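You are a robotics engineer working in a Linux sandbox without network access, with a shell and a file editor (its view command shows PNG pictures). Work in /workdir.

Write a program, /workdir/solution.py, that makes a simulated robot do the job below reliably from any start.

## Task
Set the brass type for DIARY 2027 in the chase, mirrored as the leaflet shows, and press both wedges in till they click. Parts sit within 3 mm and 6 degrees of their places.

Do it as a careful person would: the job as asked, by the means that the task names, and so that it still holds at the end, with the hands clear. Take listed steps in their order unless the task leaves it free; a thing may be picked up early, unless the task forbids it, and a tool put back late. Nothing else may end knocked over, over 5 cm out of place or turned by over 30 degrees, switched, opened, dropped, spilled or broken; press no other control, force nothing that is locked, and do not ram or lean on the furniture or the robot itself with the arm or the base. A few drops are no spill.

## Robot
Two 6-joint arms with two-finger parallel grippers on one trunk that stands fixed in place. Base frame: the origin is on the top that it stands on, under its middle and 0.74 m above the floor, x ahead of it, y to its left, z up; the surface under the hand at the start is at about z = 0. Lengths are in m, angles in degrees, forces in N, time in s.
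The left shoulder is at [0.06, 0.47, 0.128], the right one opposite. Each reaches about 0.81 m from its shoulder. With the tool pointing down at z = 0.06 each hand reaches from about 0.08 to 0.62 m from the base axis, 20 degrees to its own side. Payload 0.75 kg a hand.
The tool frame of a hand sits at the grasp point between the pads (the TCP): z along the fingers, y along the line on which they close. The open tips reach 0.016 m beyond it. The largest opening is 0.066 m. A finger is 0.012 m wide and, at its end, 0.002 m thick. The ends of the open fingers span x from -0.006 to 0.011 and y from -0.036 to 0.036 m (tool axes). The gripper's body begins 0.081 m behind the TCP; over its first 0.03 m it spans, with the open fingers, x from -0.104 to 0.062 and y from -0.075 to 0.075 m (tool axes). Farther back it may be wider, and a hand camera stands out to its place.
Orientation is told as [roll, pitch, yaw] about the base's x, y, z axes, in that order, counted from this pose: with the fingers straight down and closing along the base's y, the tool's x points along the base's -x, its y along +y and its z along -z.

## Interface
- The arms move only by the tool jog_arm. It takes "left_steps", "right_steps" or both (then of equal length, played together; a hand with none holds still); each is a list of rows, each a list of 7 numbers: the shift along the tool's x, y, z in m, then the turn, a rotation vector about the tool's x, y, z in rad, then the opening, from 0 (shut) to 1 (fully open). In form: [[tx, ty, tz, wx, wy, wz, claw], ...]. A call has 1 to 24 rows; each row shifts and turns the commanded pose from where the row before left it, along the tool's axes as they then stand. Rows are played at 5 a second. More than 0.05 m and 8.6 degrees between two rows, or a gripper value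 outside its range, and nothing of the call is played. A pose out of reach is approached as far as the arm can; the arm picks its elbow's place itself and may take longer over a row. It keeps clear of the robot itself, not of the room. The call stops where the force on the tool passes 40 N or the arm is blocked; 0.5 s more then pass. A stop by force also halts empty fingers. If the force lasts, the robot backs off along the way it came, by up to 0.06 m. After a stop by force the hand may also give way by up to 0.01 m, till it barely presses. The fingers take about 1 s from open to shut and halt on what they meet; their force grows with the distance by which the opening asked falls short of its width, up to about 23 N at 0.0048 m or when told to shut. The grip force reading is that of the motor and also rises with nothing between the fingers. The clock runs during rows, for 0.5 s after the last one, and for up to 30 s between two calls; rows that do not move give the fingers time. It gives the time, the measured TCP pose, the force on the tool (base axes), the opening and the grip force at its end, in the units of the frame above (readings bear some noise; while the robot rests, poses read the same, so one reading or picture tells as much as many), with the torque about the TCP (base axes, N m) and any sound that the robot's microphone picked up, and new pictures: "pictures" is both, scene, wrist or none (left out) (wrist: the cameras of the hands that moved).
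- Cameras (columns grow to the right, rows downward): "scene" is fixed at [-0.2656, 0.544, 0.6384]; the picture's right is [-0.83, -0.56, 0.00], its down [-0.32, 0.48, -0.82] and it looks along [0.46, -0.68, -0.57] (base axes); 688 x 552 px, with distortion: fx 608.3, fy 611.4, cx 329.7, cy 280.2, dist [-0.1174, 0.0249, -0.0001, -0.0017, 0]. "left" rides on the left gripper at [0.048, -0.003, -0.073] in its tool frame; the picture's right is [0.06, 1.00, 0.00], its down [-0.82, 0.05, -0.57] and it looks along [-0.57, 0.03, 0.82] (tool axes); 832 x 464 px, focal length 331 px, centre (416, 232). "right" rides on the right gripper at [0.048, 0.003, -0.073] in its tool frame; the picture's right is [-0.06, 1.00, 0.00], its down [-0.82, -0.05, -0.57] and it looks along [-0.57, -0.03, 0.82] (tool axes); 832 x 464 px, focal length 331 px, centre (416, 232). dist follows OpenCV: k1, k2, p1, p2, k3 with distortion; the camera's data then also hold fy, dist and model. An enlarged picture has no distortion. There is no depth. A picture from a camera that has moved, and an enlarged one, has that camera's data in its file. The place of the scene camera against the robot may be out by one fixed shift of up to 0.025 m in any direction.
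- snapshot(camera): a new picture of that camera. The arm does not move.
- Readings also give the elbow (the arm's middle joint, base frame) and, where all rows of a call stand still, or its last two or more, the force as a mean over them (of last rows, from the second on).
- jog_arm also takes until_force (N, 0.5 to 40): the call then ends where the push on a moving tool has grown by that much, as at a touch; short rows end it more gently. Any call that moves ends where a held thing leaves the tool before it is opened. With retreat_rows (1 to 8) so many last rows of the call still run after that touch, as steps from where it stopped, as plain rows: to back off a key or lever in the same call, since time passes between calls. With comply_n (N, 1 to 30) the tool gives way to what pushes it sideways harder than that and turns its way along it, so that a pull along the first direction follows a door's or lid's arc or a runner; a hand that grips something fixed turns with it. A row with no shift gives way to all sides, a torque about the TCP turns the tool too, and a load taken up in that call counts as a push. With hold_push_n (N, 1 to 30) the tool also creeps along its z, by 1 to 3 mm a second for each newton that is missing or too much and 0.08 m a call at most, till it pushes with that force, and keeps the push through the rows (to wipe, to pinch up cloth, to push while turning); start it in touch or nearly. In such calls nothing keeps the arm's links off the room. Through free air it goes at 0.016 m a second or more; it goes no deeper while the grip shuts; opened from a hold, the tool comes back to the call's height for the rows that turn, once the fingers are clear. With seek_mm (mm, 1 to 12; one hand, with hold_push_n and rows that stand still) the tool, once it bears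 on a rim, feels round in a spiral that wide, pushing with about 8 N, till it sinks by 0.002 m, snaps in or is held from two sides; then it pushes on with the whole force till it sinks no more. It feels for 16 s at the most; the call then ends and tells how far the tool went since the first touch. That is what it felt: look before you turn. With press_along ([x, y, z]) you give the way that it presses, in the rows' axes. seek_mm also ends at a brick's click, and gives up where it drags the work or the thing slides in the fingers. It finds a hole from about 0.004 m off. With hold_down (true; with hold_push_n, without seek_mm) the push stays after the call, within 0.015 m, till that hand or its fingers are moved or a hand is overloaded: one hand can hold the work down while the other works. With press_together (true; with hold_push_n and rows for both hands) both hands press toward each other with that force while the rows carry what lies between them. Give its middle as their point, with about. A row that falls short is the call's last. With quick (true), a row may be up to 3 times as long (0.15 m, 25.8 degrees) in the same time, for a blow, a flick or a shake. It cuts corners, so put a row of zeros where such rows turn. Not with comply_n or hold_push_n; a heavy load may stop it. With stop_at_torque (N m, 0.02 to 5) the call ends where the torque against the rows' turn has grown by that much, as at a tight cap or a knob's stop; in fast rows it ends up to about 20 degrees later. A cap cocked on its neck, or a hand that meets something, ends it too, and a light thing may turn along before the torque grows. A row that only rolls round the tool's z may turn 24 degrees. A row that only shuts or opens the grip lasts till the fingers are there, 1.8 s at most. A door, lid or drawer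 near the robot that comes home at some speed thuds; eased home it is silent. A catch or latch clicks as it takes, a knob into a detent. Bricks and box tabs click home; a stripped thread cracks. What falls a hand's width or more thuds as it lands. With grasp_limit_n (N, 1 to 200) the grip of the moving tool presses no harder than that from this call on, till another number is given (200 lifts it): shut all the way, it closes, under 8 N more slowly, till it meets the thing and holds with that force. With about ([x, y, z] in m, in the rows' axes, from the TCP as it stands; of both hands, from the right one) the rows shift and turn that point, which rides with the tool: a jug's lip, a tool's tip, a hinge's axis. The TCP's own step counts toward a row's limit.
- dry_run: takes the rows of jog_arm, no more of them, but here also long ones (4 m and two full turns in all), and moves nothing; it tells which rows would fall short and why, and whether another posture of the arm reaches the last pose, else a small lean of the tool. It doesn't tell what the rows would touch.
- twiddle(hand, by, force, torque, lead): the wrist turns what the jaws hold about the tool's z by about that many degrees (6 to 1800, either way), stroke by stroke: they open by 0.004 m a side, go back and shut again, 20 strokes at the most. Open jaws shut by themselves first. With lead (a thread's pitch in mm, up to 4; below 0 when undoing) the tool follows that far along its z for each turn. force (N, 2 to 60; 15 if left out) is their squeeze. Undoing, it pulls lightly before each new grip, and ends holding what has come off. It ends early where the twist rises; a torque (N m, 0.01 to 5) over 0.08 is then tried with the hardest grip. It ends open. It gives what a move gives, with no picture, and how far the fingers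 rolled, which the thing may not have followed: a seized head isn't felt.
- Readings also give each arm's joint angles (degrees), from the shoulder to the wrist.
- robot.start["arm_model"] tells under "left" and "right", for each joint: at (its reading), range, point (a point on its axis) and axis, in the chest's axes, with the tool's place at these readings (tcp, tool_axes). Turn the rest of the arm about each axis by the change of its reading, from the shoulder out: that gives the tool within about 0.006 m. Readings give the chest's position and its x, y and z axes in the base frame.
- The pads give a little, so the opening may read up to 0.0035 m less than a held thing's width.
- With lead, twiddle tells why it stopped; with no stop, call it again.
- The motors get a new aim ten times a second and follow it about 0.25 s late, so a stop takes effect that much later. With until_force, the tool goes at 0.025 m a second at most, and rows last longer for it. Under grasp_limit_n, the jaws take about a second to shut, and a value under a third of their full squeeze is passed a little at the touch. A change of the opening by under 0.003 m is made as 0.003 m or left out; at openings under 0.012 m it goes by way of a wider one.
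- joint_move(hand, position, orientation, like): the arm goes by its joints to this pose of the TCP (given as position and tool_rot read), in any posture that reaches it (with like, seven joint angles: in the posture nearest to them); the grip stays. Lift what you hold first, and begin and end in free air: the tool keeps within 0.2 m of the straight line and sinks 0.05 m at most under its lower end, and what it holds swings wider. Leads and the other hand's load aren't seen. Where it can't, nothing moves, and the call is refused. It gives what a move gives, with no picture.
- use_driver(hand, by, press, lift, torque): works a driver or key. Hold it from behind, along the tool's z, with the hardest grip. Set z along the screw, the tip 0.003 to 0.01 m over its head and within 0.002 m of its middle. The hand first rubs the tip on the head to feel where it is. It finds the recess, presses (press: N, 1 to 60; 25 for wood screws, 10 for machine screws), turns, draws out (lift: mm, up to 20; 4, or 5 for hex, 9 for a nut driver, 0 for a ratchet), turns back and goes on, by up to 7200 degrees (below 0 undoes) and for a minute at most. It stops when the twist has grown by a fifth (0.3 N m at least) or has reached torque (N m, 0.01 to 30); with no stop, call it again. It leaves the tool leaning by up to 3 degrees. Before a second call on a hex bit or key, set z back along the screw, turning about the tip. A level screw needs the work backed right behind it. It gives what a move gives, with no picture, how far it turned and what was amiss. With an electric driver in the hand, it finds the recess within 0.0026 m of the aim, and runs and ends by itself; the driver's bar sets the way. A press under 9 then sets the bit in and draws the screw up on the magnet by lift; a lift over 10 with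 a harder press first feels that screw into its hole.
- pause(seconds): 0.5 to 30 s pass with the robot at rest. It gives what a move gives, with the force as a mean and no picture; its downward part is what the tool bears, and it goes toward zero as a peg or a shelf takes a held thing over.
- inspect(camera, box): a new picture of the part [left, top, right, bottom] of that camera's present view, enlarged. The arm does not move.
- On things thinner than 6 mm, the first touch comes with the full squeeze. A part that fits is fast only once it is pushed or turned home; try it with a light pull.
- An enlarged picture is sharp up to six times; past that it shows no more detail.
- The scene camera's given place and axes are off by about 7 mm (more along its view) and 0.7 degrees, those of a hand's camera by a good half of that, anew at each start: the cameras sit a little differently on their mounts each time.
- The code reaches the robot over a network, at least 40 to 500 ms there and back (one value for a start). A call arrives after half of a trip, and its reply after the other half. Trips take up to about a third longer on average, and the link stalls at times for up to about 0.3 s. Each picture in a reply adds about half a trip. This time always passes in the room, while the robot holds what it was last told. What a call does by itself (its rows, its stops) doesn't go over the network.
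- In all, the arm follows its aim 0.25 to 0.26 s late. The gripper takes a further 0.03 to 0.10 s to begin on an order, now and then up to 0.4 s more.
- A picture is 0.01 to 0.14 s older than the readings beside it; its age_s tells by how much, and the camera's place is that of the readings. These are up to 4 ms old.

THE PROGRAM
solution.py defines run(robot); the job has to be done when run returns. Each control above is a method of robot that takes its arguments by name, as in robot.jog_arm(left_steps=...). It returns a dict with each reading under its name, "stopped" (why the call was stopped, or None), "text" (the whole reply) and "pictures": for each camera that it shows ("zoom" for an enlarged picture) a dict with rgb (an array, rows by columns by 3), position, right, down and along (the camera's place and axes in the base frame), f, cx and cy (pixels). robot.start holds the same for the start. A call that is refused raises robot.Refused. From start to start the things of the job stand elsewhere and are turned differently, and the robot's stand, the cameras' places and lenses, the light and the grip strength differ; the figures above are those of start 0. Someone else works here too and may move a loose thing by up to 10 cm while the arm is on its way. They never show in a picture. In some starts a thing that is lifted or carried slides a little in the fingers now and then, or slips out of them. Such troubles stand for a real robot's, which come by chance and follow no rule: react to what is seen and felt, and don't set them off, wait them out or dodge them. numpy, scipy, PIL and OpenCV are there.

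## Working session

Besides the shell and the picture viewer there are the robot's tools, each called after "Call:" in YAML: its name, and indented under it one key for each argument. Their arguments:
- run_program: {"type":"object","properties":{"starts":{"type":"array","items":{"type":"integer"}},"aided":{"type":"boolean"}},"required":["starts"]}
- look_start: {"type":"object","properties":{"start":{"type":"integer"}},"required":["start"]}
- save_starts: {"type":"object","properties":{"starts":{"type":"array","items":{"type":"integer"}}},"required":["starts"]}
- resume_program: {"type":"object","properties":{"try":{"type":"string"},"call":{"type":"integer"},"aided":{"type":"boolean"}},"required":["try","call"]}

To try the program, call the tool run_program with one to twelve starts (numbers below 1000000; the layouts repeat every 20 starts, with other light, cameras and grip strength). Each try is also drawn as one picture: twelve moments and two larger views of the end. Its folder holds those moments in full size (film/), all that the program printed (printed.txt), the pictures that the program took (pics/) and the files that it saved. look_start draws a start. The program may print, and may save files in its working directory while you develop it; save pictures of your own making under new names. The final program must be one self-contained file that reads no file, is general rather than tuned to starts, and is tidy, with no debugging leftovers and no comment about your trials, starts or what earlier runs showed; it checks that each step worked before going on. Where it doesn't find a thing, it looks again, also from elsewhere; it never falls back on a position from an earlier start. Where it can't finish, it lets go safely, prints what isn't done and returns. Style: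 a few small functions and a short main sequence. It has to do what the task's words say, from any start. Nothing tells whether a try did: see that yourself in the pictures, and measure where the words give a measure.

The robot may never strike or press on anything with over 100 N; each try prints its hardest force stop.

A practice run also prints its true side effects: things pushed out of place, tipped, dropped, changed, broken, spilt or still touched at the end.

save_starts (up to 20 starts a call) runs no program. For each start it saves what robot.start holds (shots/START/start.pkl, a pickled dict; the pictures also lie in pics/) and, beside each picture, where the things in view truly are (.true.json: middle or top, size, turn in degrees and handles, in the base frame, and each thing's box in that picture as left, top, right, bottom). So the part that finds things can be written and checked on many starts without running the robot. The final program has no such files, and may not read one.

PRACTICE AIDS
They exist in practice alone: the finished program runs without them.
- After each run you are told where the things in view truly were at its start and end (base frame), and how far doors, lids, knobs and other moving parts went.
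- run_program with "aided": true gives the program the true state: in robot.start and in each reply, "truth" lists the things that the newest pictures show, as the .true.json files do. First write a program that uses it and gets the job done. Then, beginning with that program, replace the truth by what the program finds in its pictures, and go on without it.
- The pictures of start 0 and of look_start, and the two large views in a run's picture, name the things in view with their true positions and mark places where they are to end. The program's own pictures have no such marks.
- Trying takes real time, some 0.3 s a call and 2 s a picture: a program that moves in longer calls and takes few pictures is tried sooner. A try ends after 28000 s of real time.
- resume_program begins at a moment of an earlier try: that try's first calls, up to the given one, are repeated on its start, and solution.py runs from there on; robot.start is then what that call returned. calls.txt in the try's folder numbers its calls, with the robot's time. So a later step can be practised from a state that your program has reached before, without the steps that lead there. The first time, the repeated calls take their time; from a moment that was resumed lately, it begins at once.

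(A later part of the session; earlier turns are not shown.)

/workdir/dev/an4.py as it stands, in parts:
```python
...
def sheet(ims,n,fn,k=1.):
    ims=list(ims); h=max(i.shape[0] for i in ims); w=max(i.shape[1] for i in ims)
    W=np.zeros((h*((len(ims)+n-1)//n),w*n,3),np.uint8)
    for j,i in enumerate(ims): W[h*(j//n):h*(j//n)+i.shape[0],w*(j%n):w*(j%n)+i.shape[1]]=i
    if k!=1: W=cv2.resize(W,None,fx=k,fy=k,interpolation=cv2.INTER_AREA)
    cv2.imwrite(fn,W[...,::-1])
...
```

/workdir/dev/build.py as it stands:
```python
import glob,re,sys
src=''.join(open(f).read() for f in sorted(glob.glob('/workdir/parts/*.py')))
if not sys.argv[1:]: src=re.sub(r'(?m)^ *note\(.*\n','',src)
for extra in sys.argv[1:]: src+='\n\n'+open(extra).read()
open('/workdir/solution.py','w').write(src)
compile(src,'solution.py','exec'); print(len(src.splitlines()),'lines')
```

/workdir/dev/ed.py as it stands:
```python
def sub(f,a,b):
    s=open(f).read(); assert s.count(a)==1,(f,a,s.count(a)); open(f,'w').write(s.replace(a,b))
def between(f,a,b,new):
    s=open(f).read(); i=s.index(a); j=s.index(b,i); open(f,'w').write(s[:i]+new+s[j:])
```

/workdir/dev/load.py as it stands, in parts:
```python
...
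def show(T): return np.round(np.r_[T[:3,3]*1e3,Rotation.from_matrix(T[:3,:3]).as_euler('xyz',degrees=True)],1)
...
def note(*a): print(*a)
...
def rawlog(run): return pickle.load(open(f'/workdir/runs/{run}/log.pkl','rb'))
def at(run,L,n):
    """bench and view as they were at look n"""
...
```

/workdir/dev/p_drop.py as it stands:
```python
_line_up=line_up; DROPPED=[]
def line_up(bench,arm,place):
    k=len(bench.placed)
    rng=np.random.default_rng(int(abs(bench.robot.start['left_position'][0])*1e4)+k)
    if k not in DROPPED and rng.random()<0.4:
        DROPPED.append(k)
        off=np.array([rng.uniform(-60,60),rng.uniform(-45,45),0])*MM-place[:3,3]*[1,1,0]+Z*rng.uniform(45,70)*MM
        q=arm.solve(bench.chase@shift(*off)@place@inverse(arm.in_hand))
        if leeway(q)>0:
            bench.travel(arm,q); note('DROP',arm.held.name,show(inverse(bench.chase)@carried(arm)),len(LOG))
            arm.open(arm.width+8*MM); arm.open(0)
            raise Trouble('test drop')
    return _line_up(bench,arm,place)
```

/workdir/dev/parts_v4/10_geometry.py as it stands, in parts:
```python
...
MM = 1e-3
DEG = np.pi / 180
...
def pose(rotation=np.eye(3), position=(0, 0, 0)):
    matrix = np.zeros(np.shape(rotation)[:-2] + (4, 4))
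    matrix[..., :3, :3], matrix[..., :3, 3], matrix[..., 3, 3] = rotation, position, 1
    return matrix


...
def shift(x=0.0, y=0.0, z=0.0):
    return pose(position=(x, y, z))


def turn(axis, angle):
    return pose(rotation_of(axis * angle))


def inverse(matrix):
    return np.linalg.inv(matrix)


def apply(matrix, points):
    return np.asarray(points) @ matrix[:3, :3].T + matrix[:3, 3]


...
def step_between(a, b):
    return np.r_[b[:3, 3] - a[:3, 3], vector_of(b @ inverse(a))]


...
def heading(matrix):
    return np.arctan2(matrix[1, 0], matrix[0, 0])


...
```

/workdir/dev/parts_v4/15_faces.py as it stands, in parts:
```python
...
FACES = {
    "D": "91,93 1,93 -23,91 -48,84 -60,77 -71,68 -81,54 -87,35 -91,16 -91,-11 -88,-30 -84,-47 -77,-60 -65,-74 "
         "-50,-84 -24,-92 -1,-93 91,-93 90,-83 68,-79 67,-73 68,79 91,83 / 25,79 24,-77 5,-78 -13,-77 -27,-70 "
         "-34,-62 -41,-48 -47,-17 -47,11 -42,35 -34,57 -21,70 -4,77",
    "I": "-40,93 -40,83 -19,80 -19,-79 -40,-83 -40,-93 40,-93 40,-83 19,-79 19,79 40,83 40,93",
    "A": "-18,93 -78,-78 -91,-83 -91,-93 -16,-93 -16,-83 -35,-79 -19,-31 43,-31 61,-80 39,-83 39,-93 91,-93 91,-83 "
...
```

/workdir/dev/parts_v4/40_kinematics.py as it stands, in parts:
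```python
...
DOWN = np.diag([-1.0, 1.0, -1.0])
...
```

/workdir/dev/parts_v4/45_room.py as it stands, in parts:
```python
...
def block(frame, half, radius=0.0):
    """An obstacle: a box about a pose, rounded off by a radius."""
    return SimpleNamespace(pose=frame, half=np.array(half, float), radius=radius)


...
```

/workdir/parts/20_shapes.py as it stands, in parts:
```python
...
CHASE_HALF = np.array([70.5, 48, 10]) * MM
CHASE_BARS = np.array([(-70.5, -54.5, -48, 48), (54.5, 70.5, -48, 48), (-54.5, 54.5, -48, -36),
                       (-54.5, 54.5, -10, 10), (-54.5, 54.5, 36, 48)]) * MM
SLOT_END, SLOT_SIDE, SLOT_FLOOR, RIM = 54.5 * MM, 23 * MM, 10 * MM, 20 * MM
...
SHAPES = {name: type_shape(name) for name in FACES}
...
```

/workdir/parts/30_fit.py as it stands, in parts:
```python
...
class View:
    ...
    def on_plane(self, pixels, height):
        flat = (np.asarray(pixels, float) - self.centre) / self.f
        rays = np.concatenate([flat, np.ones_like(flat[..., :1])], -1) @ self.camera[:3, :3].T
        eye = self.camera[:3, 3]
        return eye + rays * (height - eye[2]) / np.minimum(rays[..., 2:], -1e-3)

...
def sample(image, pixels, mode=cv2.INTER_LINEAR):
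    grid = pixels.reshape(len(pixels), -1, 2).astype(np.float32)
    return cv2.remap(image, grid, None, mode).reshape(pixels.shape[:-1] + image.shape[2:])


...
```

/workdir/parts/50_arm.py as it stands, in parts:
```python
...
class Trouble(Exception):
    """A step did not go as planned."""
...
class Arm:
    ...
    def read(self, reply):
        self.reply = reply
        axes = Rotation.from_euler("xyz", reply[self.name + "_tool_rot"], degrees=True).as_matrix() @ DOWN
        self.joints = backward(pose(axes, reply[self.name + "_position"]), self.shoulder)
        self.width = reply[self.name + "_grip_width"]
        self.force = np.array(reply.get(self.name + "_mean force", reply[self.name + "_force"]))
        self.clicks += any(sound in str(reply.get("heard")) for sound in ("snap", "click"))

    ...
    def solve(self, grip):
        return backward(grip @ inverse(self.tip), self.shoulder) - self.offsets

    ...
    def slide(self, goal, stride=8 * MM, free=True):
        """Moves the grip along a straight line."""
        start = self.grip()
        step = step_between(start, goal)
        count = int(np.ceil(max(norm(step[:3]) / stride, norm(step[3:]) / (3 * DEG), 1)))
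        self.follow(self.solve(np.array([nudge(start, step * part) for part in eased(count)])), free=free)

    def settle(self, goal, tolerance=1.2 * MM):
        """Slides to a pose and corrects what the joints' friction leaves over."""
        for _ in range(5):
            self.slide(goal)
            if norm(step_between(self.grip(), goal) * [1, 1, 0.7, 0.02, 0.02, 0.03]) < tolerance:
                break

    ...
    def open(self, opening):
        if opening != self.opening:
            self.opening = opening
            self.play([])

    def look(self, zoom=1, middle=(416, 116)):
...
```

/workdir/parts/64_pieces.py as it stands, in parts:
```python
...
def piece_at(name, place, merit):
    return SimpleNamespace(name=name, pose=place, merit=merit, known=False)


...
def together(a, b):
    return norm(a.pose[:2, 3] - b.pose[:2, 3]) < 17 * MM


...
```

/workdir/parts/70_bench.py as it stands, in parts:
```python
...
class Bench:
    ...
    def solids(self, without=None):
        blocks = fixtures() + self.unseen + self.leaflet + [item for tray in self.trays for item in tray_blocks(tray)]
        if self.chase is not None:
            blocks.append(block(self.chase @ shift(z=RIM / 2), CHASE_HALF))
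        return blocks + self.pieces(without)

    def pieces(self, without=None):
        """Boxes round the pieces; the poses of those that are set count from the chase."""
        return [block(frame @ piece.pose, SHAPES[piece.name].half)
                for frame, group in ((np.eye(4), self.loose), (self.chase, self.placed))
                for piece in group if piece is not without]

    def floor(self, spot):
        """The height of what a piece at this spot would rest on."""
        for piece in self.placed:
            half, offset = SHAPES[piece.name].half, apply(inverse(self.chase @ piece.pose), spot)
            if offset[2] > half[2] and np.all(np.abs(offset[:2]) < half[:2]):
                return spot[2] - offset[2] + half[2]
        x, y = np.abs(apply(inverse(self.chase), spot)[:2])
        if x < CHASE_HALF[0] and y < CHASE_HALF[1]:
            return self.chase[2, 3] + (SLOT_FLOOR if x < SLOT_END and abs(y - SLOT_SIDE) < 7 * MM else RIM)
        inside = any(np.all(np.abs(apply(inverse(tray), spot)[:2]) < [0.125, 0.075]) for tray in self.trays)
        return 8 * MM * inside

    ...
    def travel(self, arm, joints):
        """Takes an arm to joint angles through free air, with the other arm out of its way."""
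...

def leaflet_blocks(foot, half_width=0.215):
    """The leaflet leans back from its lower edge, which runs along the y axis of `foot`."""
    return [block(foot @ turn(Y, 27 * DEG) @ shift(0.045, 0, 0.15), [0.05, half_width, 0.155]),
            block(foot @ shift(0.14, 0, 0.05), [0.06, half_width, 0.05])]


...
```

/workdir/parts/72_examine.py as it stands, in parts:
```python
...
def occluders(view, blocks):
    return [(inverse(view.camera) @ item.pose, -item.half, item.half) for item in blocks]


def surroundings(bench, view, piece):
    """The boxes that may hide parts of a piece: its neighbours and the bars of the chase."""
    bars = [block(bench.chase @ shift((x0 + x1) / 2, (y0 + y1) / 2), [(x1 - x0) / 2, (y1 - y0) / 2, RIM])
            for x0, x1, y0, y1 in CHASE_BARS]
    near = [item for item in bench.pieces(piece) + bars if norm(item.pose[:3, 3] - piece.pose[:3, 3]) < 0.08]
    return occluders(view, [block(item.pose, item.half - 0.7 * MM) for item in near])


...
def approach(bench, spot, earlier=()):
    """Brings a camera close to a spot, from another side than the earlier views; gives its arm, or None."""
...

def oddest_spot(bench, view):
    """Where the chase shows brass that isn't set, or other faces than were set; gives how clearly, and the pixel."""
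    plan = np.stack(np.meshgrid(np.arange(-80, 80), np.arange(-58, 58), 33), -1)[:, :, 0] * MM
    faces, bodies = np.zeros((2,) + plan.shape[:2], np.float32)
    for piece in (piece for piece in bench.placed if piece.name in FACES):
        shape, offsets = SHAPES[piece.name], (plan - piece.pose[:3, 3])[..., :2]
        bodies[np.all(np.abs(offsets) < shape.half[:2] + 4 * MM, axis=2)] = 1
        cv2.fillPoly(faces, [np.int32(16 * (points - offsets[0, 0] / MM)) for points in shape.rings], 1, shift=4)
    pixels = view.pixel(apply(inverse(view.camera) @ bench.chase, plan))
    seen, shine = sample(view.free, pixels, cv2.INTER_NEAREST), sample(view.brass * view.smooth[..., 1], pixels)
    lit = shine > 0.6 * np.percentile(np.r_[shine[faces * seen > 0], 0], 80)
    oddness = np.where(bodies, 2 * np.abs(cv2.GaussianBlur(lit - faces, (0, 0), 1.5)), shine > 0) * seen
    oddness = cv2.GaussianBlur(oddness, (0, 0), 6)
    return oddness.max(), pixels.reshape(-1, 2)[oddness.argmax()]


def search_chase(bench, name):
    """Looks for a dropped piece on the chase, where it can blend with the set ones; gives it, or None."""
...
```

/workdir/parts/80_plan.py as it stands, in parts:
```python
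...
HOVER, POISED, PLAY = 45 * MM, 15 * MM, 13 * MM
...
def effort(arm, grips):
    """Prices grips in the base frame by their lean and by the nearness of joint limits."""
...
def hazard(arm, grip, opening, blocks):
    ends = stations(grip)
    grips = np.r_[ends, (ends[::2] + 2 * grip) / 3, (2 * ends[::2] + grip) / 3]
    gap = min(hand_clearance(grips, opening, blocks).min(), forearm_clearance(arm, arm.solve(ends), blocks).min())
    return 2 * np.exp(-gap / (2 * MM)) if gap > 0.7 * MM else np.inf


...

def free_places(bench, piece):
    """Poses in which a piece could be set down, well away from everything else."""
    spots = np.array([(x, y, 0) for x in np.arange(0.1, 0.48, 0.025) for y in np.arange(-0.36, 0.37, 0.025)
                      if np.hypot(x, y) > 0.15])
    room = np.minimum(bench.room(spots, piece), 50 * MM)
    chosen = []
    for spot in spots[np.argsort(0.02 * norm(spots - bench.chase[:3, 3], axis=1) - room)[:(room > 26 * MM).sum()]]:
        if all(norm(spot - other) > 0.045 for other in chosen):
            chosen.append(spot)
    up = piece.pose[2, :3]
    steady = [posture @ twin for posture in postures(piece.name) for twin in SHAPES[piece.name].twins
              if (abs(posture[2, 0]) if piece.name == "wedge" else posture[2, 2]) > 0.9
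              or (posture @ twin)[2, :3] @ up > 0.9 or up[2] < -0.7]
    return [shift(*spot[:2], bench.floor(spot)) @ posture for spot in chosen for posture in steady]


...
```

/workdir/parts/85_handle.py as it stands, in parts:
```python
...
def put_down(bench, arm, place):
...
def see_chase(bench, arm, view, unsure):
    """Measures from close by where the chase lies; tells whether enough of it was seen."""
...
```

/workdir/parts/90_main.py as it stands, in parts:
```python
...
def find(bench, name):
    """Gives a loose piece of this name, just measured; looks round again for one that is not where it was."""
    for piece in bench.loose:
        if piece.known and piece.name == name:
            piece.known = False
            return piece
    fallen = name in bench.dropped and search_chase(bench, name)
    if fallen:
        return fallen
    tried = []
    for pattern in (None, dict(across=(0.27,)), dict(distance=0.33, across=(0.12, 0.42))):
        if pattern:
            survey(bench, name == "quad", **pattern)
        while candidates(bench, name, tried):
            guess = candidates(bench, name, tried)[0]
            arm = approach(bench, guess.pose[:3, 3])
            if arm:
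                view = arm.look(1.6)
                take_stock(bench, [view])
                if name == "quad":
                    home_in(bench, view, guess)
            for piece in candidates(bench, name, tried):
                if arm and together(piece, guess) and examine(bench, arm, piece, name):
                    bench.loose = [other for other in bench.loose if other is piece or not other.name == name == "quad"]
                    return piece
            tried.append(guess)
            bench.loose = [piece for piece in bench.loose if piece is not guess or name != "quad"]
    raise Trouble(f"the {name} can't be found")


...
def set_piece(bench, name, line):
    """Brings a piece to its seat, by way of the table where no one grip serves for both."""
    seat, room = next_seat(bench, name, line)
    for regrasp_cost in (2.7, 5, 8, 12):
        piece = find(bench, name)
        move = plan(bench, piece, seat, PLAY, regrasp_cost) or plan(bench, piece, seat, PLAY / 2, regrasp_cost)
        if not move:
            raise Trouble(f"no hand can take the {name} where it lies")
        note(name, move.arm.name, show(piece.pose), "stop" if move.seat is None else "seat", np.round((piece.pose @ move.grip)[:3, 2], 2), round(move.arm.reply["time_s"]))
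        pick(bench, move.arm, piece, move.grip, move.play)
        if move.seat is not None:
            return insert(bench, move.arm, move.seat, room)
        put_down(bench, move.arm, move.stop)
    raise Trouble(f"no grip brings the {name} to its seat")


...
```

View /workdir/pics/a.png

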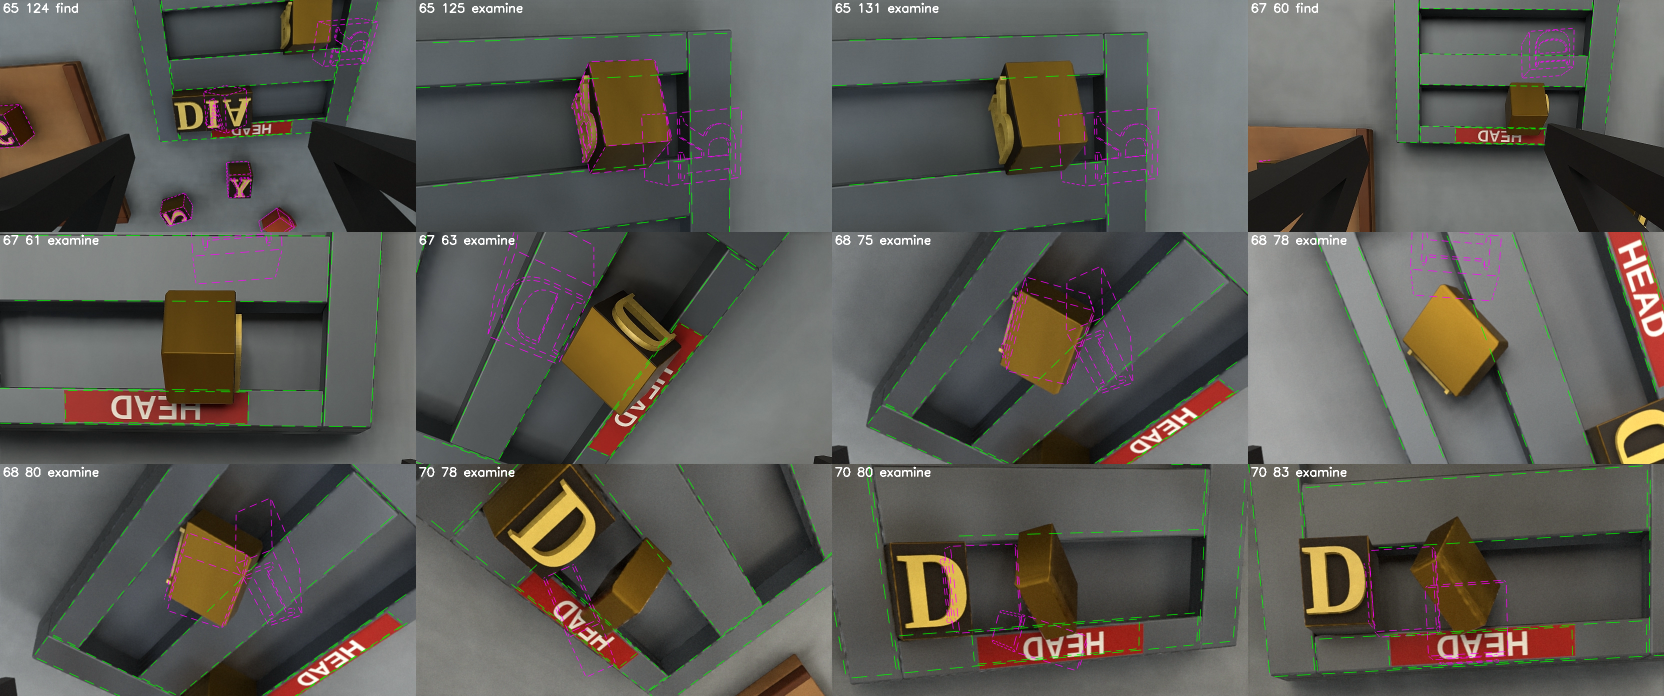

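```bash
cd /workdir && cat > /tmp/e4.py <<'E'
exec(open('/workdir/dev/ed.py').read())
f='/workdir/parts/72_examine.py'
s=open(f).read(); open(f,'w').write(s[:s.index('\n\ndef oddest_spot')])
between(f,'    bars = [block(bench.chase','    return occluders(view, [block(item.pose, item.half - 0.7','''    near = [item for item in bench.pieces(piece) + chase_blocks(bench.chase)
            if norm(item.pose[:3, 3] - piece.pose[:3, 3]) < 0.08]
''')
f='/workdir/parts/70_bench.py'
sub(f,'blocks.append(block(self.chase @ shift(z=RIM / 2), CHASE_HALF))','blocks += chase_blocks(self.chase)')
sub(f,'''def leaflet_blocks(''','''def chase_blocks(chase):
    bars = [block(chase @ shift((x0 + x1) / 2, (y0 + y1) / 2), [(x1 - x0) / 2, (y1 - y0) / 2, RIM])
            for x0, x1, y0, y1 in CHASE_BARS]
    return bars + [block(chase, CHASE_HALF)]


def leaflet_blocks(''')
f='/workdir/parts/80_plan.py'
sub(f,'''def free_places(bench, piece):
    """Poses in which a piece could be set down, well away from everything else."""''','''def free_spots(bench, piece):
    """Points on the table or in a tray that are well away from everything but this piece."""''')
sub(f,'''    up = piece.pose[2, :3]
''','''    return [spot + Z * bench.floor(spot) for spot in chosen]


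def free_places(bench, piece):
    """Poses in which a piece could be set down: the handiest way up, as it lies now, or any way if it is upside down."""
    up = piece.pose[2, :3]
''')
sub(f,'return [shift(*spot[:2], bench.floor(spot)) @ posture for spot in chosen for posture in steady]','return [shift(*spot) @ posture for spot in free_spots(bench, piece) for posture in steady]')
open('/workdir/parts/87_fallen.py','w').write('''

# ---------------------------------------------------------------- pieces that have fallen on the chase

PLAN = np.stack(np.meshgrid(np.arange(-78, 78), np.arange(-56, 56), 33), -1)[:, :, 0] * MM


def oddness(bench, view, pixels):
    """High where the chase's plan shows brass that isn't set, or other faces than were set."""
    faces, bodies = np.zeros((2,) + PLAN.shape[:2], np.float32)
    for piece in (piece for piece in bench.placed if piece.name in FACES):
        shape, offsets = SHAPES[piece.name], (PLAN - piece.pose[:3, 3])[..., :2]
        bodies[np.all(np.abs(offsets) < shape.half[:2] + 4 * MM, axis=2)] = 1
        cv2.fillPoly(faces, [np.int32(16 * (points - offsets[0, 0] / MM)) for points in shape.rings], 1, shift=4)
    seen, shine = sample(view.free, pixels, cv2.INTER_NEAREST), sample(view.brass * view.smooth[..., 1], pixels)
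    lit = shine > 0.6 * np.percentile(np.r_[shine[faces * seen > 0], 0], 80)
    odd = np.where(bodies, 2 * np.abs(cv2.GaussianBlur(lit - faces, (0, 0), 1.5)), shine > 0)
    return cv2.GaussianBlur(odd * seen, (0, 0), 6)


def odd_spot(bench, target):
    """Looks at a part of the chase; gives the middle of what does not belong on it, or None."""
    view = (approach(bench, target) or bench.busy).look(1.6)
    see_chase(bench, view.arm, view, 2 * MM)
    pixels = view.pixel(apply(inverse(view.camera) @ bench.chase, PLAN))
    odd = oddness(bench, view, pixels)
    note("   odd", view.number, round(float(odd.max()), 2))
    if odd.max() > 0.5:
        near = norm(PLAN - PLAN.reshape(-1, 3)[odd.argmax()], axis=2) < 22 * MM
        pixel = pixels[near & (odd > 0.6 * odd.max())].mean(0)
        return view.on_plane(pixel, bench.floor(view.on_plane(pixel, 40 * MM)) + 14 * MM)


def plain_grip(bench, arms, points, blocks):
    """The lowest, handiest grip at one of some points whose fingers are free all the way from open to shut."""
    axes = [turn(Z, heading(bench.chase) + yaw * DEG) @ turn(Y, pitch * DEG) @ pose(DOWN)
            for yaw in range(0, 360, 30) for pitch in range(-30, 31, 15)]
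    grips = np.array([shift(*point) @ one for point in points for one in axes])
    options = [(cost + grip[2, 3] / (3 * MM) - opening / (15 * MM)
                + max(hazard(arm, grip, opening * part, blocks) for part in (0, 0.5, 1)), arm, grip, opening)
               for arm in arms for grip, cost in zip(grips, effort(arm, grips)) if cost < np.inf
               for opening in (40 * MM, 54 * MM)]
    return min((option for option in options if option[0] < np.inf), key=lambda option: option[0], default=None)


def fish_out(bench, piece):
    """Pinches a piece that lies askew or hemmed in, just as it lies, and lets it go on the open table."""
    blocks, spots = bench.blocks(piece), free_spots(bench, piece)
    take = plain_grip(bench, bench.arms, [(*piece.pose[:2, 3], z * MM) for z in (4, 14, 24, 30, 37)], blocks)
    leave = take and spots and plain_grip(bench, [take[1]], [spot + 14 * MM * Z for spot in spots[:6]], blocks)
    if not leave:
        raise Trouble(f"no hand can take the {piece.name} where it lies")
    _, arm, grip, opening = take
    arm.open(opening)
    bench.travel(arm, arm.solve(grip @ shift(z=-HOVER)))
    arm.settle(grip @ shift(z=-22 * MM), 2 * MM)
    arm.slide(grip, 3 * MM, free=False)
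    arm.open(0)
    note("   fished", piece.name, show(inverse(bench.chase) @ grip), opening, arm.width, np.round(step_between(grip, arm.grip()) * U, 1))
    bench.loose = [other for other in bench.loose if other is not piece]
    arm.slide(shift(z=HOVER) @ grip)
    if arm.width > 5 * MM:
        piece.pose = shift(*leave[2][:3, 3])
        arm.held, arm.in_hand = piece, np.eye(4)
        bench.travel(arm, arm.solve(shift(z=HOVER) @ leave[2]))
        arm.slide(leave[2], free=False)
        arm.held = None
        arm.open(opening)
        arm.slide(arm.grip() @ shift(z=-HOVER))
    bench.loose.append(piece)


def clear_chase(bench, name):
    """Takes a dropped piece off the chase for as long as one is seen there."""
    for x in (30 * MM, -30 * MM):
        for _ in range(3):
            spot = odd_spot(bench, apply(bench.chase, [x, 0, RIM]))
            spot = None if spot is None else odd_spot(bench, spot)
            if spot is None:
                break
            piece = piece_at(name, shift(*spot), 2)
            bench.loose = [other for other in bench.loose if other.name not in (name, "brass") or not together(other, piece)]
            if any(together(other, piece) for other in bench.loose):
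                break
            bench.loose = [other for other in bench.loose if not bench.on_chase(other.pose[:3, 3])]
            fish_out(bench, piece)
''')
f='/workdir/parts/70_bench.py'
sub(f,'''    def floor(self, spot):''','''    def on_chase(self, spot):
        return np.all(np.abs(apply(inverse(self.chase), spot)[:2]) < CHASE_HALF[:2])

    def floor(self, spot):''')
sub(f,'''        x, y = np.abs(apply(inverse(self.chase), spot)[:2])
        if x < CHASE_HALF[0] and y < CHASE_HALF[1]:
''','''        if self.on_chase(spot):
            x, y = np.abs(apply(inverse(self.chase), spot)[:2])
''')
f='/workdir/parts/90_main.py'
sub(f,'''    fallen = name in bench.dropped and search_chase(bench, name)
    if fallen:
        return fallen
''','''    if name in bench.dropped:
        clear_chase(bench, name)
''')
sub(f,'''            raise Trouble(f"no hand can take the {name} where it lies")
''','''            fish_out(bench, piece)
            continue
''')
E
python /tmp/e4.py; cat > /tmp/c.py <<'E'
exec(open('/workdir/dev/load.py').read())
ims=[]
for run,n in (('022_start65',124),('022_start67',60),('022_start68',77),('022_start70',79),('022_start66',77),('022_start66',92),('021_start56',112)):
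    L=rawlog(run); b,a,v=at(run,L,n); b.chase=L[n+1]['chase']; v.arm=a; a.look=lambda z: v; approach=lambda b,t: a
    spot=odd_spot(b,np.zeros(3)); piece=piece_at('D',shift(*spot),2); b.loose=[o for o in b.loose if not b.on_chase(o.pose[:3,3])]
    t=time.time(); take=plain_grip(b,b.arms,[(*piece.pose[:2, 3], z * MM) for z in (4, 14, 24, 30, 37)],b.blocks(piece))
    leave=plain_grip(b,[take[1]],[s+14*MM*Z for s in free_spots(b,piece)[:6]],b.blocks(piece))
    print(run,np.round(apply(inverse(b.chase),spot)*1e3),round(take[0],1),take[1].name,show(inverse(b.chase)@take[2]),take[3],show(leave[2]),round(time.time()-t,1))
    im=v.rgb.copy()
    for p in ([0,0,0],[0,take[3]/2,0],[0,-take[3]/2,0]): cv2.circle(im,tuple(np.int32(v.pixel(apply(inverse(v.camera)@take[2],p))).tolist()),5,(0,255,255),2)
    ims.append(im)
sheet(ims,4,'pics/a.png',.5)
E
python /tmp/c.py
```

```text
   chase 124 0.46 120 [ 0.   -0.01 -0.01 -0.   -0.   -0.  ]
   odd 124 0.9
022_start65 [-29. -25.  24.] 4.7 left [ -29.4  -24.9   23.9 -179.9    0.2   90. ] 0.054 [200.   65.   14.  180.    0.   -0.1] 11.0
   chase 60 0.67 134 [-0. -0. -0. -0.  0.  0.]
   odd 60 0.93
022_start67 [-17.  25.  24.] 1.3 right [ -17.1   24.7   14.1 -179.9   -0.3   90. ] 0.054 [325.  -60.   14.  180.    0.   -4.2] 15.9
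   chase 77 0.59 105 [ 0.   -0.   -0.01 -0.   -0.   -0.  ]
   odd 77 0.91
022_start68 [ -6. -20.  24.] 1.4 left [ -6.3 -20.4  13.5 180.    0.1  90. ] 0.054 [100.  165.   14.  180.    0.   85.8] 15.1
   chase 79 0.36 139 [-0.01 -0.    0.    0.    0.01  0.01]
   odd 79 0.87
022_start70 [ 7. 23. 24.] 4.6 right [   7.    23.    24.6 -180.    -0.2 -150. ] 0.054 [ 175.  -160.    14.   180.     0.  -150.4] 13.8
   chase 77 0.39 134 [0. 0. 0. 0. 0. 0.]
   odd 77 0.72
022_start66 [ 38. -25.  24.] 4.8 left [ 38.  -24.9  23.3 180.   -0.3 -90. ] 0.054 [475.   90.   14.  180.    0.    6.6] 8.2
   chase 92 0.37 124 [ 0.    0.    0.01  0.    0.   -0.  ]
   odd 92 0.89
022_start66 [ 40. -23.  24.] 4.7 left [  40.   -23.    23.8 -180.    -0.2  -90. ] 0.054 [475.   90.   14.  180.    0.    6.5] 6.6
   chase 112 0.64 138 [-0.    0.03 -0.1  -0.   -0.   -0.  ]
   odd 112 0.76
021_start56 [-20.  19.  47.] 9.0 left [ -19.6   18.7   36.9 -180.    -0.   -30. ] 0.054 [325. 165.  14. 180.   0. 138.] 12.4
```

View /workdir/pics/a.png

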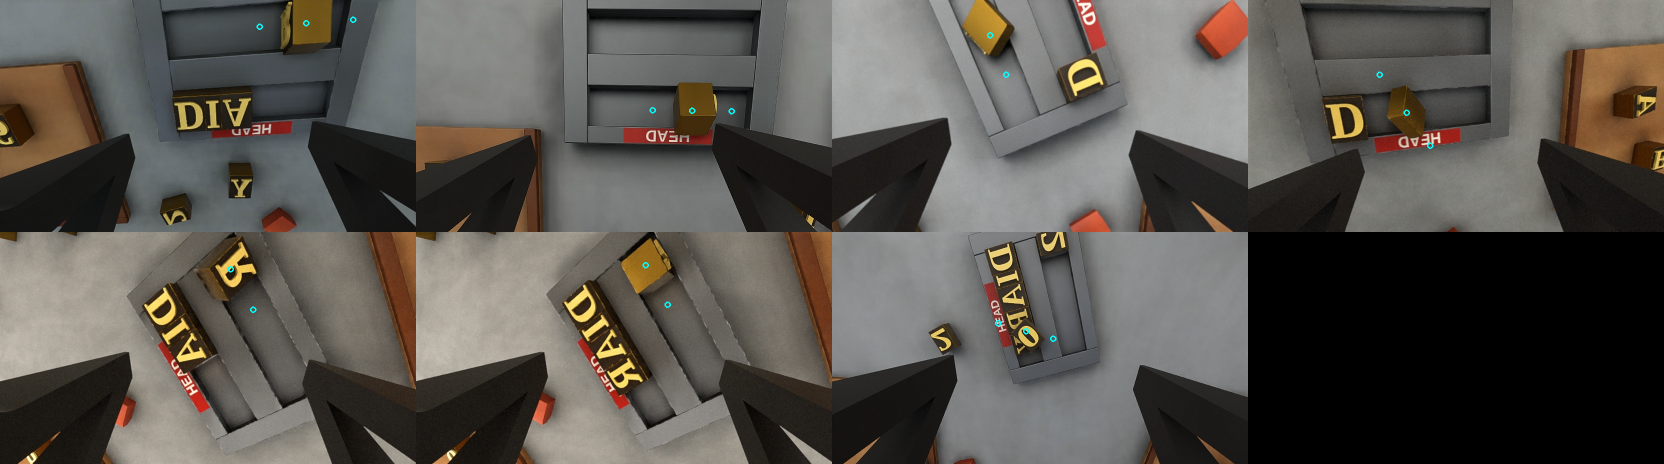

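```bash
cd /workdir && cat > /tmp/e5.py <<'E'
exec(open('/workdir/dev/ed.py').read())
f='/workdir/parts/87_fallen.py'
between(f,'def plain_grip','def clear_chase','''def plain_grip(bench, arms, points, blocks):
    """The arm, grip and opening, at the lowest handy one of some points, whose fingers are free till they are shut."""
    axes = [turn(Z, heading(bench.chase) + yaw * DEG) @ turn(Y, pitch * DEG) @ pose(DOWN)
            for yaw in range(0, 360, 30) for pitch in range(-30, 31, 15)]
    grips = np.array([shift(*point) @ one for point in points for one in axes])
    best = np.inf, None
    for arm, opening in itertools.product(arms, (54 * MM, 40 * MM)):
        for grip, cost in zip(grips, effort(arm, grips) + grips[:, 2, 3] / (3 * MM) - opening / (15 * MM)):
            if cost < best[0]:
                cost += max(hazard(arm, grip, opening * part, blocks) for part in (0, 0.5, 1))
                best = min(best, (cost, (arm, grip, opening)), key=lambda option: option[0])
    if not best[1]:
        raise Trouble("no hand can take a piece from where it lies")
    return best[1]


def fish_out(bench, piece):
    """Pinches a piece that lies askew or hemmed in, just as it lies, and lets it go on the open table."""
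    blocks = bench.blocks(piece)
    arm, grip, opening = plain_grip(bench, bench.arms, [(*piece.pose[:2, 3], z * MM) for z in (4, 14, 24, 30, 37)], blocks)
    _, release, _ = plain_grip(bench, [arm], [spot + 14 * MM * Z for spot in free_spots(bench, piece)], blocks)
    arm.open(opening)
    bench.travel(arm, arm.solve(grip @ shift(z=-HOVER)))
    arm.settle(grip @ shift(z=-22 * MM), 2 * MM)
    arm.slide(grip, 3 * MM, free=False)
    arm.open(0)
    note("   fished", piece.name, show(inverse(bench.chase) @ grip), opening, arm.width, np.round(step_between(grip, arm.grip()) * U, 1))
    arm.slide(shift(z=HOVER) @ grip)
    if arm.width > 5 * MM:
        bench.loose = [other for other in bench.loose if other is not piece]
        piece.pose = shift(*release[:3, 3])
        arm.held, arm.in_hand = piece, inverse(release) @ piece.pose
        put_down(bench, arm, piece.pose)


''')
sub(f,'''if not bench.on_chase(other.pose[:3, 3])]
''','''if not bench.on_chase(other.pose[:3, 3])] + [piece]
''')
E
python /tmp/e5.py; cat > dev/t40.py <<'E'
import re,glob,sys,numpy as np
np.set_printoptions(suppress=True,linewidth=200)
for r in sys.argv[1:]:
    R=[];E=[]
    for f in glob.glob(f'/workdir/runs/{r}_*/notes.txt'):
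        for l in open(f):
            if l.startswith('   lower'):
                v=[float(x) for x in re.findall(r'-?\d+\.?\d*',l)]; R.append([v[1],v[2],v[3],v[4]*v[0],v[5]])
            if l.startswith('   error'): E.append([float(x) for x in re.findall(r'-?\d+\.?\d*',l)])
    R=np.array(R); print(r,'line_up sd',np.round(np.std(E,0),2),len(E))
    for a,h in ((4,9.7),(-2,9.7),(-.7,5),(0,1),(0,3)):
        m=R[(R[:,0]==a)&(R[:,1]==h)][:,2:]; print('  ',a,h,len(m),'mean',np.round(m.mean(0),1),'sd',np.round(m.std(0),1),'min',m.min(0),'max',m.max(0))
E
python dev/t40.py 021 022; python dev/build.py dev/logging.inc dev/p_drop.py
```

```text
021 line_up sd [0.56 0.52 0.76 0.22 0.24 0.2 ] 167
   4 9.7 164 mean [0.  2.1 9.5] sd [0.7 0.7 0.9] min [-2.5 -0.1  7.4] max [ 1.8  3.8 13.1]
   -2 9.7 164 mean [ 0.2 -2.3  9.3] sd [1.1 1.6 1.8] min [ -3.2 -12.9   5.2] max [ 4.4 -0.4 15.4]
   -0.7 5 193 mean [ 0.4 -1.1  6.3] sd [1.6 1.3 2.2] min [-3.1 -6.2  2.9] max [ 5.3  5.2 15.3]
   0 1 117 mean [ 0.1 -0.   1.1] sd [1.1 0.3 1.3] min [-3.3 -2.1 -1.1] max [3.4 0.7 9.3]
   0 3 25 mean [ 0.3 -0.2  4. ] sd [0.9 0.5 1.9] min [-1.9 -1.3  0.1] max [1.5 0.8 8.1]
022 line_up sd [0.48 0.46 0.72 0.18 0.14 0.13] 24
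   4 9.7 23 mean [0.1 2.  9.6] sd [0.8 0.6 0.5] min [-1.8  0.6  8.6] max [ 2.   2.8 10.5]
   -2 9.7 23 mean [ 0.  -2.   9.6] sd [0.6 0.5 0.8] min [-1.3 -3.3  8.1] max [ 1.3 -1.3 11.5]
   -0.7 5 23 mean [ 0.  -1.   5.2] sd [0.7 0.3 0.6] min [-2.  -1.6  3.7] max [ 1.4 -0.6  6.1]
   0 1 21 mean [-0.1 -0.   1.1] sd [0.7 0.2 0.6] min [-2.  -0.4  0.3] max [1.3 0.5 3.3]
   0 3 2 mean [0.6 0.2 3.4] sd [0.4 0.4 0.4] min [ 0.2 -0.2  3. ] max [0.9 0.7 3.7]
1942 lines
```

Call:
run_program:
  starts: [65,66,67,68,70]

```text
start 65: the program ran to its end; ended at 1625 s after 768 calls; force stops 0; side effects: none; picture: runs/023_start65/film.png
truly, at the start (base frame, m): type chase middle [0.31, 0.015, 0.01], turned -90.0 degrees; type letter d middle [0.18, 0.046, 0.012], turned 35.0 degrees; type letter i middle [0.328, 0.402, 0.02], turned 38.0 degrees; type letter a middle [0.383, 0.131, 0.012], turned 104.0 degrees; type letter r middle [0.488, -0.019, 0.012], turned 25.0 degrees; type letter y middle [0.406, 0.007, 0.012], turned 86.0 degrees; type figure two middle [0.16, -0.064, 0.012], turned -81.0 degrees; type figure nought middle [0.498, -0.264, 0.012], turned -25.0 degrees; type figure two middle [0.436, -0.055, 0.012], turned 15.0 degrees; type figure seven middle [0.169, -0.127, 0.012], turned 152.0 degrees; blank quad middle [0.416, -0.189, 0.018], turned -76.0 degrees; locking wedge middle [0.468, 0.05, 0.007], turned 45.0 degrees; locking wedge middle [0.49, -0.161, 0.007], turned -110.0 degrees; type figure six middle [0.337, -0.166, 0.02], turned -90.0 degrees; figure galley middle [0.375, -0.23, 0.007], turned -90.0 degrees; type letter e middle [0.342, 0.275, 0.02], turned -93.0 degrees
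truly, at the end (base frame, m): type chase middle [0.31, 0.015, 0.01], turned -90.0 degrees; type letter d middle [0.333, -0.029, 0.022], turned -90.0 degrees; type letter i middle [0.333, -0.013, 0.022], turned 90.0 degrees; type letter a middle [0.333, 0.003, 0.022], turned -90.0 degrees; type letter r middle [0.333, 0.024, 0.022], turned -90.0 degrees; type letter y middle [0.333, 0.044, 0.022], turned -90.0 degrees; type figure two middle [0.287, -0.031, 0.022], turned -90.0 degrees; type figure nought middle [0.287, -0.013, 0.022], turned -90.0 degrees; type figure two middle [0.287, 0.004, 0.022], turned -90.0 degrees; type figure seven middle [0.287, 0.022, 0.022], turned -90.0 degrees; blank quad middle [0.287, 0.043, 0.02], turned -90.0 degrees; locking wedge middle [0.333, 0.062, 0.023], turned -90.0 degrees; locking wedge middle [0.287, 0.062, 0.023], turned 89.0 degrees; type letter p middle [0.284, 0.388, 0.02], turned -92.0 degrees; letter galley middle [0.316, 0.304, 0.007], turned -95.0 degrees; type letter e middle [0.342, 0.275, 0.02], turned -93.0 degrees
Trouble: test drop
Trouble: the A does not lie as it did
Trouble: test drop
Trouble: test drop
Trouble: test drop
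Trouble: test drop
placed 12 clicks [2, 0]

start 66: the program ran to its end; ended at 5078 s after 2234 calls; force stops 0; side effects: none; picture: runs/023_start66/film.png
truly, at the start (base frame, m): type chase middle [0.352, 0.042, 0.01], turned -173.0 degrees; type letter d middle [0.499, 0.028, 0.012], turned 177.0 degrees; type letter i middle [0.281, 0.329, 0.006], turned 109.0 degrees; type letter a middle [0.5, 0.163, 0.012], turned 161.0 degrees; type letter r middle [0.431, 0.472, 0.012], turned 104.0 degrees; type letter y middle [0.268, 0.44, 0.012], turned -88.0 degrees; type figure two middle [0.21, -0.188, 0.012], turned 64.0 degrees; type figure nought middle [0.489, -0.124, 0.012], turned 120.0 degrees; type figure two middle [0.18, -0.093, 0.012], turned -142.0 degrees; type figure seven middle [0.209, -0.043, 0.012], turned -47.0 degrees; blank quad middle [0.442, -0.315, 0.018], turned 35.0 degrees; locking wedge middle [0.358, -0.085, 0.007], turned -49.0 degrees; locking wedge middle [0.208, 0.086, 0.007], turned 1.0 degrees; type letter e middle [0.403, 0.233, 0.02], turned -89.0 degrees; type figure six middle [0.368, -0.199, 0.02], turned -84.0 degrees; letter galley middle [0.375, 0.26, 0.007], turned -90.0 degrees
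truly, at the end (base frame, m): type chase middle [0.352, 0.042, 0.01], turned -173.0 degrees; type letter d middle [0.311, 0.014, 0.022], turned -173.0 degrees; type letter i middle [0.327, 0.016, 0.022], turned -173.0 degrees; type letter a middle [0.343, 0.018, 0.022], turned -173.0 degrees; type letter r middle [0.363, 0.02, 0.022], turned -173.0 degrees; type letter y middle [0.384, 0.022, 0.022], turned -174.0 degrees; type figure two middle [0.304, 0.06, 0.022], turned -173.0 degrees; type figure nought middle [0.321, 0.062, 0.022], turned 7.0 degrees; type figure two middle [0.338, 0.064, 0.022], turned -173.0 degrees; type figure seven middle [0.356, 0.066, 0.022], turned -173.0 degrees; blank quad middle [0.377, 0.068, 0.02], turned -173.0 degrees; locking wedge middle [0.401, 0.025, 0.023], turned -173.0 degrees; locking wedge middle [0.402, 0.054, 0.034], turned -74.0 degrees; type letter p middle [0.337, 0.341, 0.02], turned -87.0 degrees; letter galley middle [0.375, 0.26, 0.007], turned -90.0 degrees; type letter e middle [0.403, 0.233, 0.02], turned -89.0 degrees
Trouble: test drop
Trouble: test drop
Trouble: test drop
Trouble: test drop
Trouble: test drop
Trouble: the wedge can't be found
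Trouble: the wedge can't be found
Trouble: the wedge can't be found
Trouble: the wedge can't be found
Trouble: the wedge can't be found
Trouble: the wedge can't be found
Not done: set the lower wedge, press the lower wedge
placed 11 clicks [1, 0]

start 67: the program ran to its end; ended at 2602 s after 1152 calls; force stops 0; side effects: none; picture: runs/023_start67/film.png
truly, at the start (base frame, m): type chase middle [0.198, -0.096, 0.01], turned -94.0 degrees; type letter d middle [0.376, -0.001, 0.012], turned -173.0 degrees; type letter i middle [0.299, -0.002, 0.012], turned 74.0 degrees; type letter a middle [0.105, 0.013, 0.012], turned 27.0 degrees; type letter r middle [0.34, -0.143, 0.012], turned -139.0 degrees; type letter y middle [0.165, 0.114, 0.012], turned 21.0 degrees; type figure two middle [0.089, -0.156, 0.012], turned -53.0 degrees; type figure nought middle [0.234, -0.458, 0.012], turned -65.0 degrees; type figure two middle [0.043, -0.341, 0.012], turned 28.0 degrees; type figure seven middle [0.031, -0.193, 0.012], turned 174.0 degrees; blank quad middle [0.365, -0.508, 0.01], turned 21.0 degrees; locking wedge middle [0.394, 0.077, 0.007], turned -83.0 degrees; locking wedge middle [0.4, -0.122, 0.007], turned 40.0 degrees; figure galley middle [0.294, -0.322, 0.007], turned -95.0 degrees; type figure six middle [0.261, -0.255, 0.02], turned -95.0 degrees; letter galley middle [0.275, 0.16, 0.007], turned -90.0 degrees
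truly, at the end (base frame, m): type chase middle [0.215, -0.054, 0.01], turned -93.0 degrees; type letter d middle [0.235, -0.099, 0.022], turned -93.0 degrees; type letter i middle [0.236, -0.083, 0.022], turned 87.0 degrees; type letter a middle [0.237, -0.067, 0.022], turned -93.0 degrees; type letter r middle [0.238, -0.046, 0.022], turned -93.0 degrees; type letter y middle [0.239, -0.025, 0.022], turned -93.0 degrees; type figure two middle [0.191, -0.063, 0.022], turned -93.0 degrees; type figure nought middle [0.19, -0.081, 0.022], turned -93.0 degrees; type figure two middle [0.189, -0.098, 0.022], turned -93.0 degrees; type figure seven middle [0.192, -0.046, 0.022], turned -93.0 degrees; blank quad middle [0.193, -0.025, 0.02], turned 87.0 degrees; locking wedge middle [0.194, -0.005, 0.023], turned 87.0 degrees; locking wedge middle [0.24, -0.008, 0.023], turned 87.0 degrees; figure galley middle [0.294, -0.322, 0.007], turned -95.0 degrees; type figure six middle [0.261, -0.255, 0.02], turned -95.0 degrees; type letter p middle [0.237, 0.241, 0.02], turned -87.0 degrees
Trouble: test drop
Trouble: the chase is not where it was
Trouble: test drop
Trouble: the right arm did not get there: stopped in row 7 (right hand): the held thing left the tool; the commanded pose is now the measured one
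Trouble: test drop
Trouble: test drop
Trouble: the right arm did not get there: stopped in row 8 (right hand): the held thing left the tool; the commanded pose is now the measured one
Trouble: the right arm did not get there: out of reach
Trouble: the right arm did not get there: stopped in row 12 (right hand): the held thing left the tool; the commanded pose is now the measured one
Trouble: test drop
Trouble: test drop
Trouble: test drop
placed 12 clicks [0, 2]

start 68: the program ran to its end; ended at 1854 s after 764 calls; force stops 0; side effects: none; picture: runs/023_start68/film.png
truly, at the start (base frame, m): type chase middle [0.168, 0.085, 0.01], turned 26.0 degrees; type letter d middle [0.44, 0.005, 0.012], turned -128.0 degrees; type letter i middle [0.427, 0.204, 0.006], turned 13.0 degrees; type letter a middle [0.351, 0.225, 0.02], turned -9.0 degrees; type letter r middle [0.338, 0.488, 0.012], turned 67.0 degrees; type letter y middle [0.565, 0.289, 0.012], turned 120.0 degrees; type figure two middle [0.463, -0.046, 0.012], turned -15.0 degrees; type figure nought middle [0.228, -0.184, 0.02], turned -98.0 degrees; type figure two middle [0.308, 0.0, 0.012], turned -63.0 degrees; type figure seven middle [0.425, -0.213, 0.012], turned 138.0 degrees; blank quad middle [0.275, -0.218, 0.018], turned -54.0 degrees; locking wedge middle [0.156, 0.224, 0.007], turned -40.0 degrees; locking wedge middle [0.305, 0.145, 0.007], turned -145.0 degrees; type letter e middle [0.353, 0.283, 0.02], turned -89.0 degrees; type figure six middle [0.226, -0.139, 0.02], turned -74.0 degrees; letter galley middle [0.325, 0.31, 0.007], turned -90.0 degrees
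truly, at the end (base frame, m): type chase middle [0.168, 0.085, 0.01], turned 26.0 degrees; type letter d middle [0.197, 0.125, 0.022], turned 26.0 degrees; type letter i middle [0.183, 0.118, 0.022], turned -154.0 degrees; type letter a middle [0.168, 0.111, 0.022], turned 26.0 degrees; type letter r middle [0.15, 0.101, 0.022], turned 26.0 degrees; type letter y middle [0.131, 0.093, 0.022], turned 26.0 degrees; type figure two middle [0.187, 0.069, 0.022], turned 26.0 degrees; type figure nought middle [0.203, 0.076, 0.022], turned -154.0 degrees; type figure two middle [0.219, 0.084, 0.022], turned 26.0 degrees; type figure seven middle [0.172, 0.062, 0.022], turned 26.0 degrees; blank quad middle [0.153, 0.052, 0.02], turned 26.0 degrees; locking wedge middle [0.135, 0.044, 0.023], turned 27.0 degrees; locking wedge middle [0.115, 0.085, 0.023], turned 26.0 degrees; type letter p middle [0.287, 0.391, 0.02], turned -87.0 degrees; letter galley middle [0.325, 0.31, 0.007], turned -90.0 degrees; type letter e middle [0.353, 0.283, 0.02], turned -89.0 degrees
Trouble: the left arm did not get there: stopped in row 7 (left hand): the held thing left the tool; the commanded pose is now the measured one
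Trouble: the left arm did not get there: stopped in row 4 (left hand): the held thing left the tool; the commanded pose is now the measured one
Trouble: the I does not sit in its place
Trouble: test drop
Trouble: test drop
placed 12 clicks [2, 0]

start 70: the program ran to its end; ended at 2573 s after 978 calls; force stops 0; side effects: none; picture: runs/023_start70/film.png
truly, at the start (base frame, m): type chase middle [0.21, -0.035, 0.01], turned -90.0 degrees; type letter d middle [0.036, 0.12, 0.012], turned 40.0 degrees; type letter i middle [0.397, 0.099, 0.012], turned -44.0 degrees; type letter a middle [0.242, 0.163, 0.02], turned 13.0 degrees; type letter r middle [0.418, 0.21, 0.012], turned 13.0 degrees; type letter y middle [0.088, 0.066, 0.012], turned -120.0 degrees; type figure two middle [0.271, -0.214, 0.02], turned -100.0 degrees; type figure nought middle [0.313, -0.13, 0.012], turned 115.0 degrees; type figure two middle [0.051, -0.197, 0.012], turned 128.0 degrees; type figure seven middle [0.072, -0.075, 0.012], turned 9.0 degrees; blank quad middle [0.317, -0.459, 0.01], turned 49.0 degrees; locking wedge middle [0.357, -0.014, 0.007], turned -63.0 degrees; locking wedge middle [0.082, -0.021, 0.007], turned -94.0 degrees; type figure six middle [0.244, -0.261, 0.02], turned -76.0 degrees; figure galley middle [0.297, -0.313, 0.007], turned -76.0 degrees; type letter e middle [0.298, 0.198, 0.02], turned -87.0 degrees
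truly, at the end (base frame, m): type chase middle [0.21, -0.036, 0.01], turned -90.0 degrees; type letter d middle [0.233, -0.08, 0.022], turned -90.0 degrees; type letter i middle [0.233, -0.064, 0.022], turned -90.0 degrees; type letter a middle [0.233, -0.048, 0.022], turned -91.0 degrees; type letter r middle [0.233, -0.027, 0.022], turned -90.0 degrees; type letter y middle [0.228, -0.062, 0.045], turned -80.0 degrees; type figure two middle [0.271, -0.214, 0.02], turned -100.0 degrees; type figure nought middle [0.313, -0.13, 0.012], turned 115.0 degrees; type figure two middle [0.051, -0.197, 0.012], turned 128.0 degrees; type figure seven middle [0.072, -0.075, 0.012], turned 9.0 degrees; blank quad middle [0.317, -0.459, 0.01], turned 49.0 degrees; locking wedge middle [0.357, -0.014, 0.007], turned -63.0 degrees; locking wedge middle [0.082, -0.021, 0.007], turned -94.0 degrees; type letter p middle [0.229, 0.304, 0.02], turned -85.0 degrees; figure galley middle [0.297, -0.313, 0.007], turned -76.0 degrees; type figure six middle [0.244, -0.261, 0.02], turned -76.0 degrees
Trouble: test drop
Trouble: the left arm did not get there: stopped in row 8 (left hand): the held thing left the tool; the commanded pose is now the measured one
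Trouble: test drop
Trouble: test drop
Trouble: the left arm did not get there: stopped in row 8 (left hand): the held thing left the tool; the commanded pose is now the measured one
Trouble: test drop
Trouble: the Y can't be found
Trouble: the Y can't be found
Trouble: the Y can't be found
Trouble: the Y can't be found
Trouble: the Y can't be found
Trouble: the Y can't be found
Not done: set the Y, set the 2, set the 0, set the 2, set the 7, set the quad, set the upper wedge, press the upper wedge, set the lower wedge, press the lower wedge
placed 4 clicks [0, 0]
```

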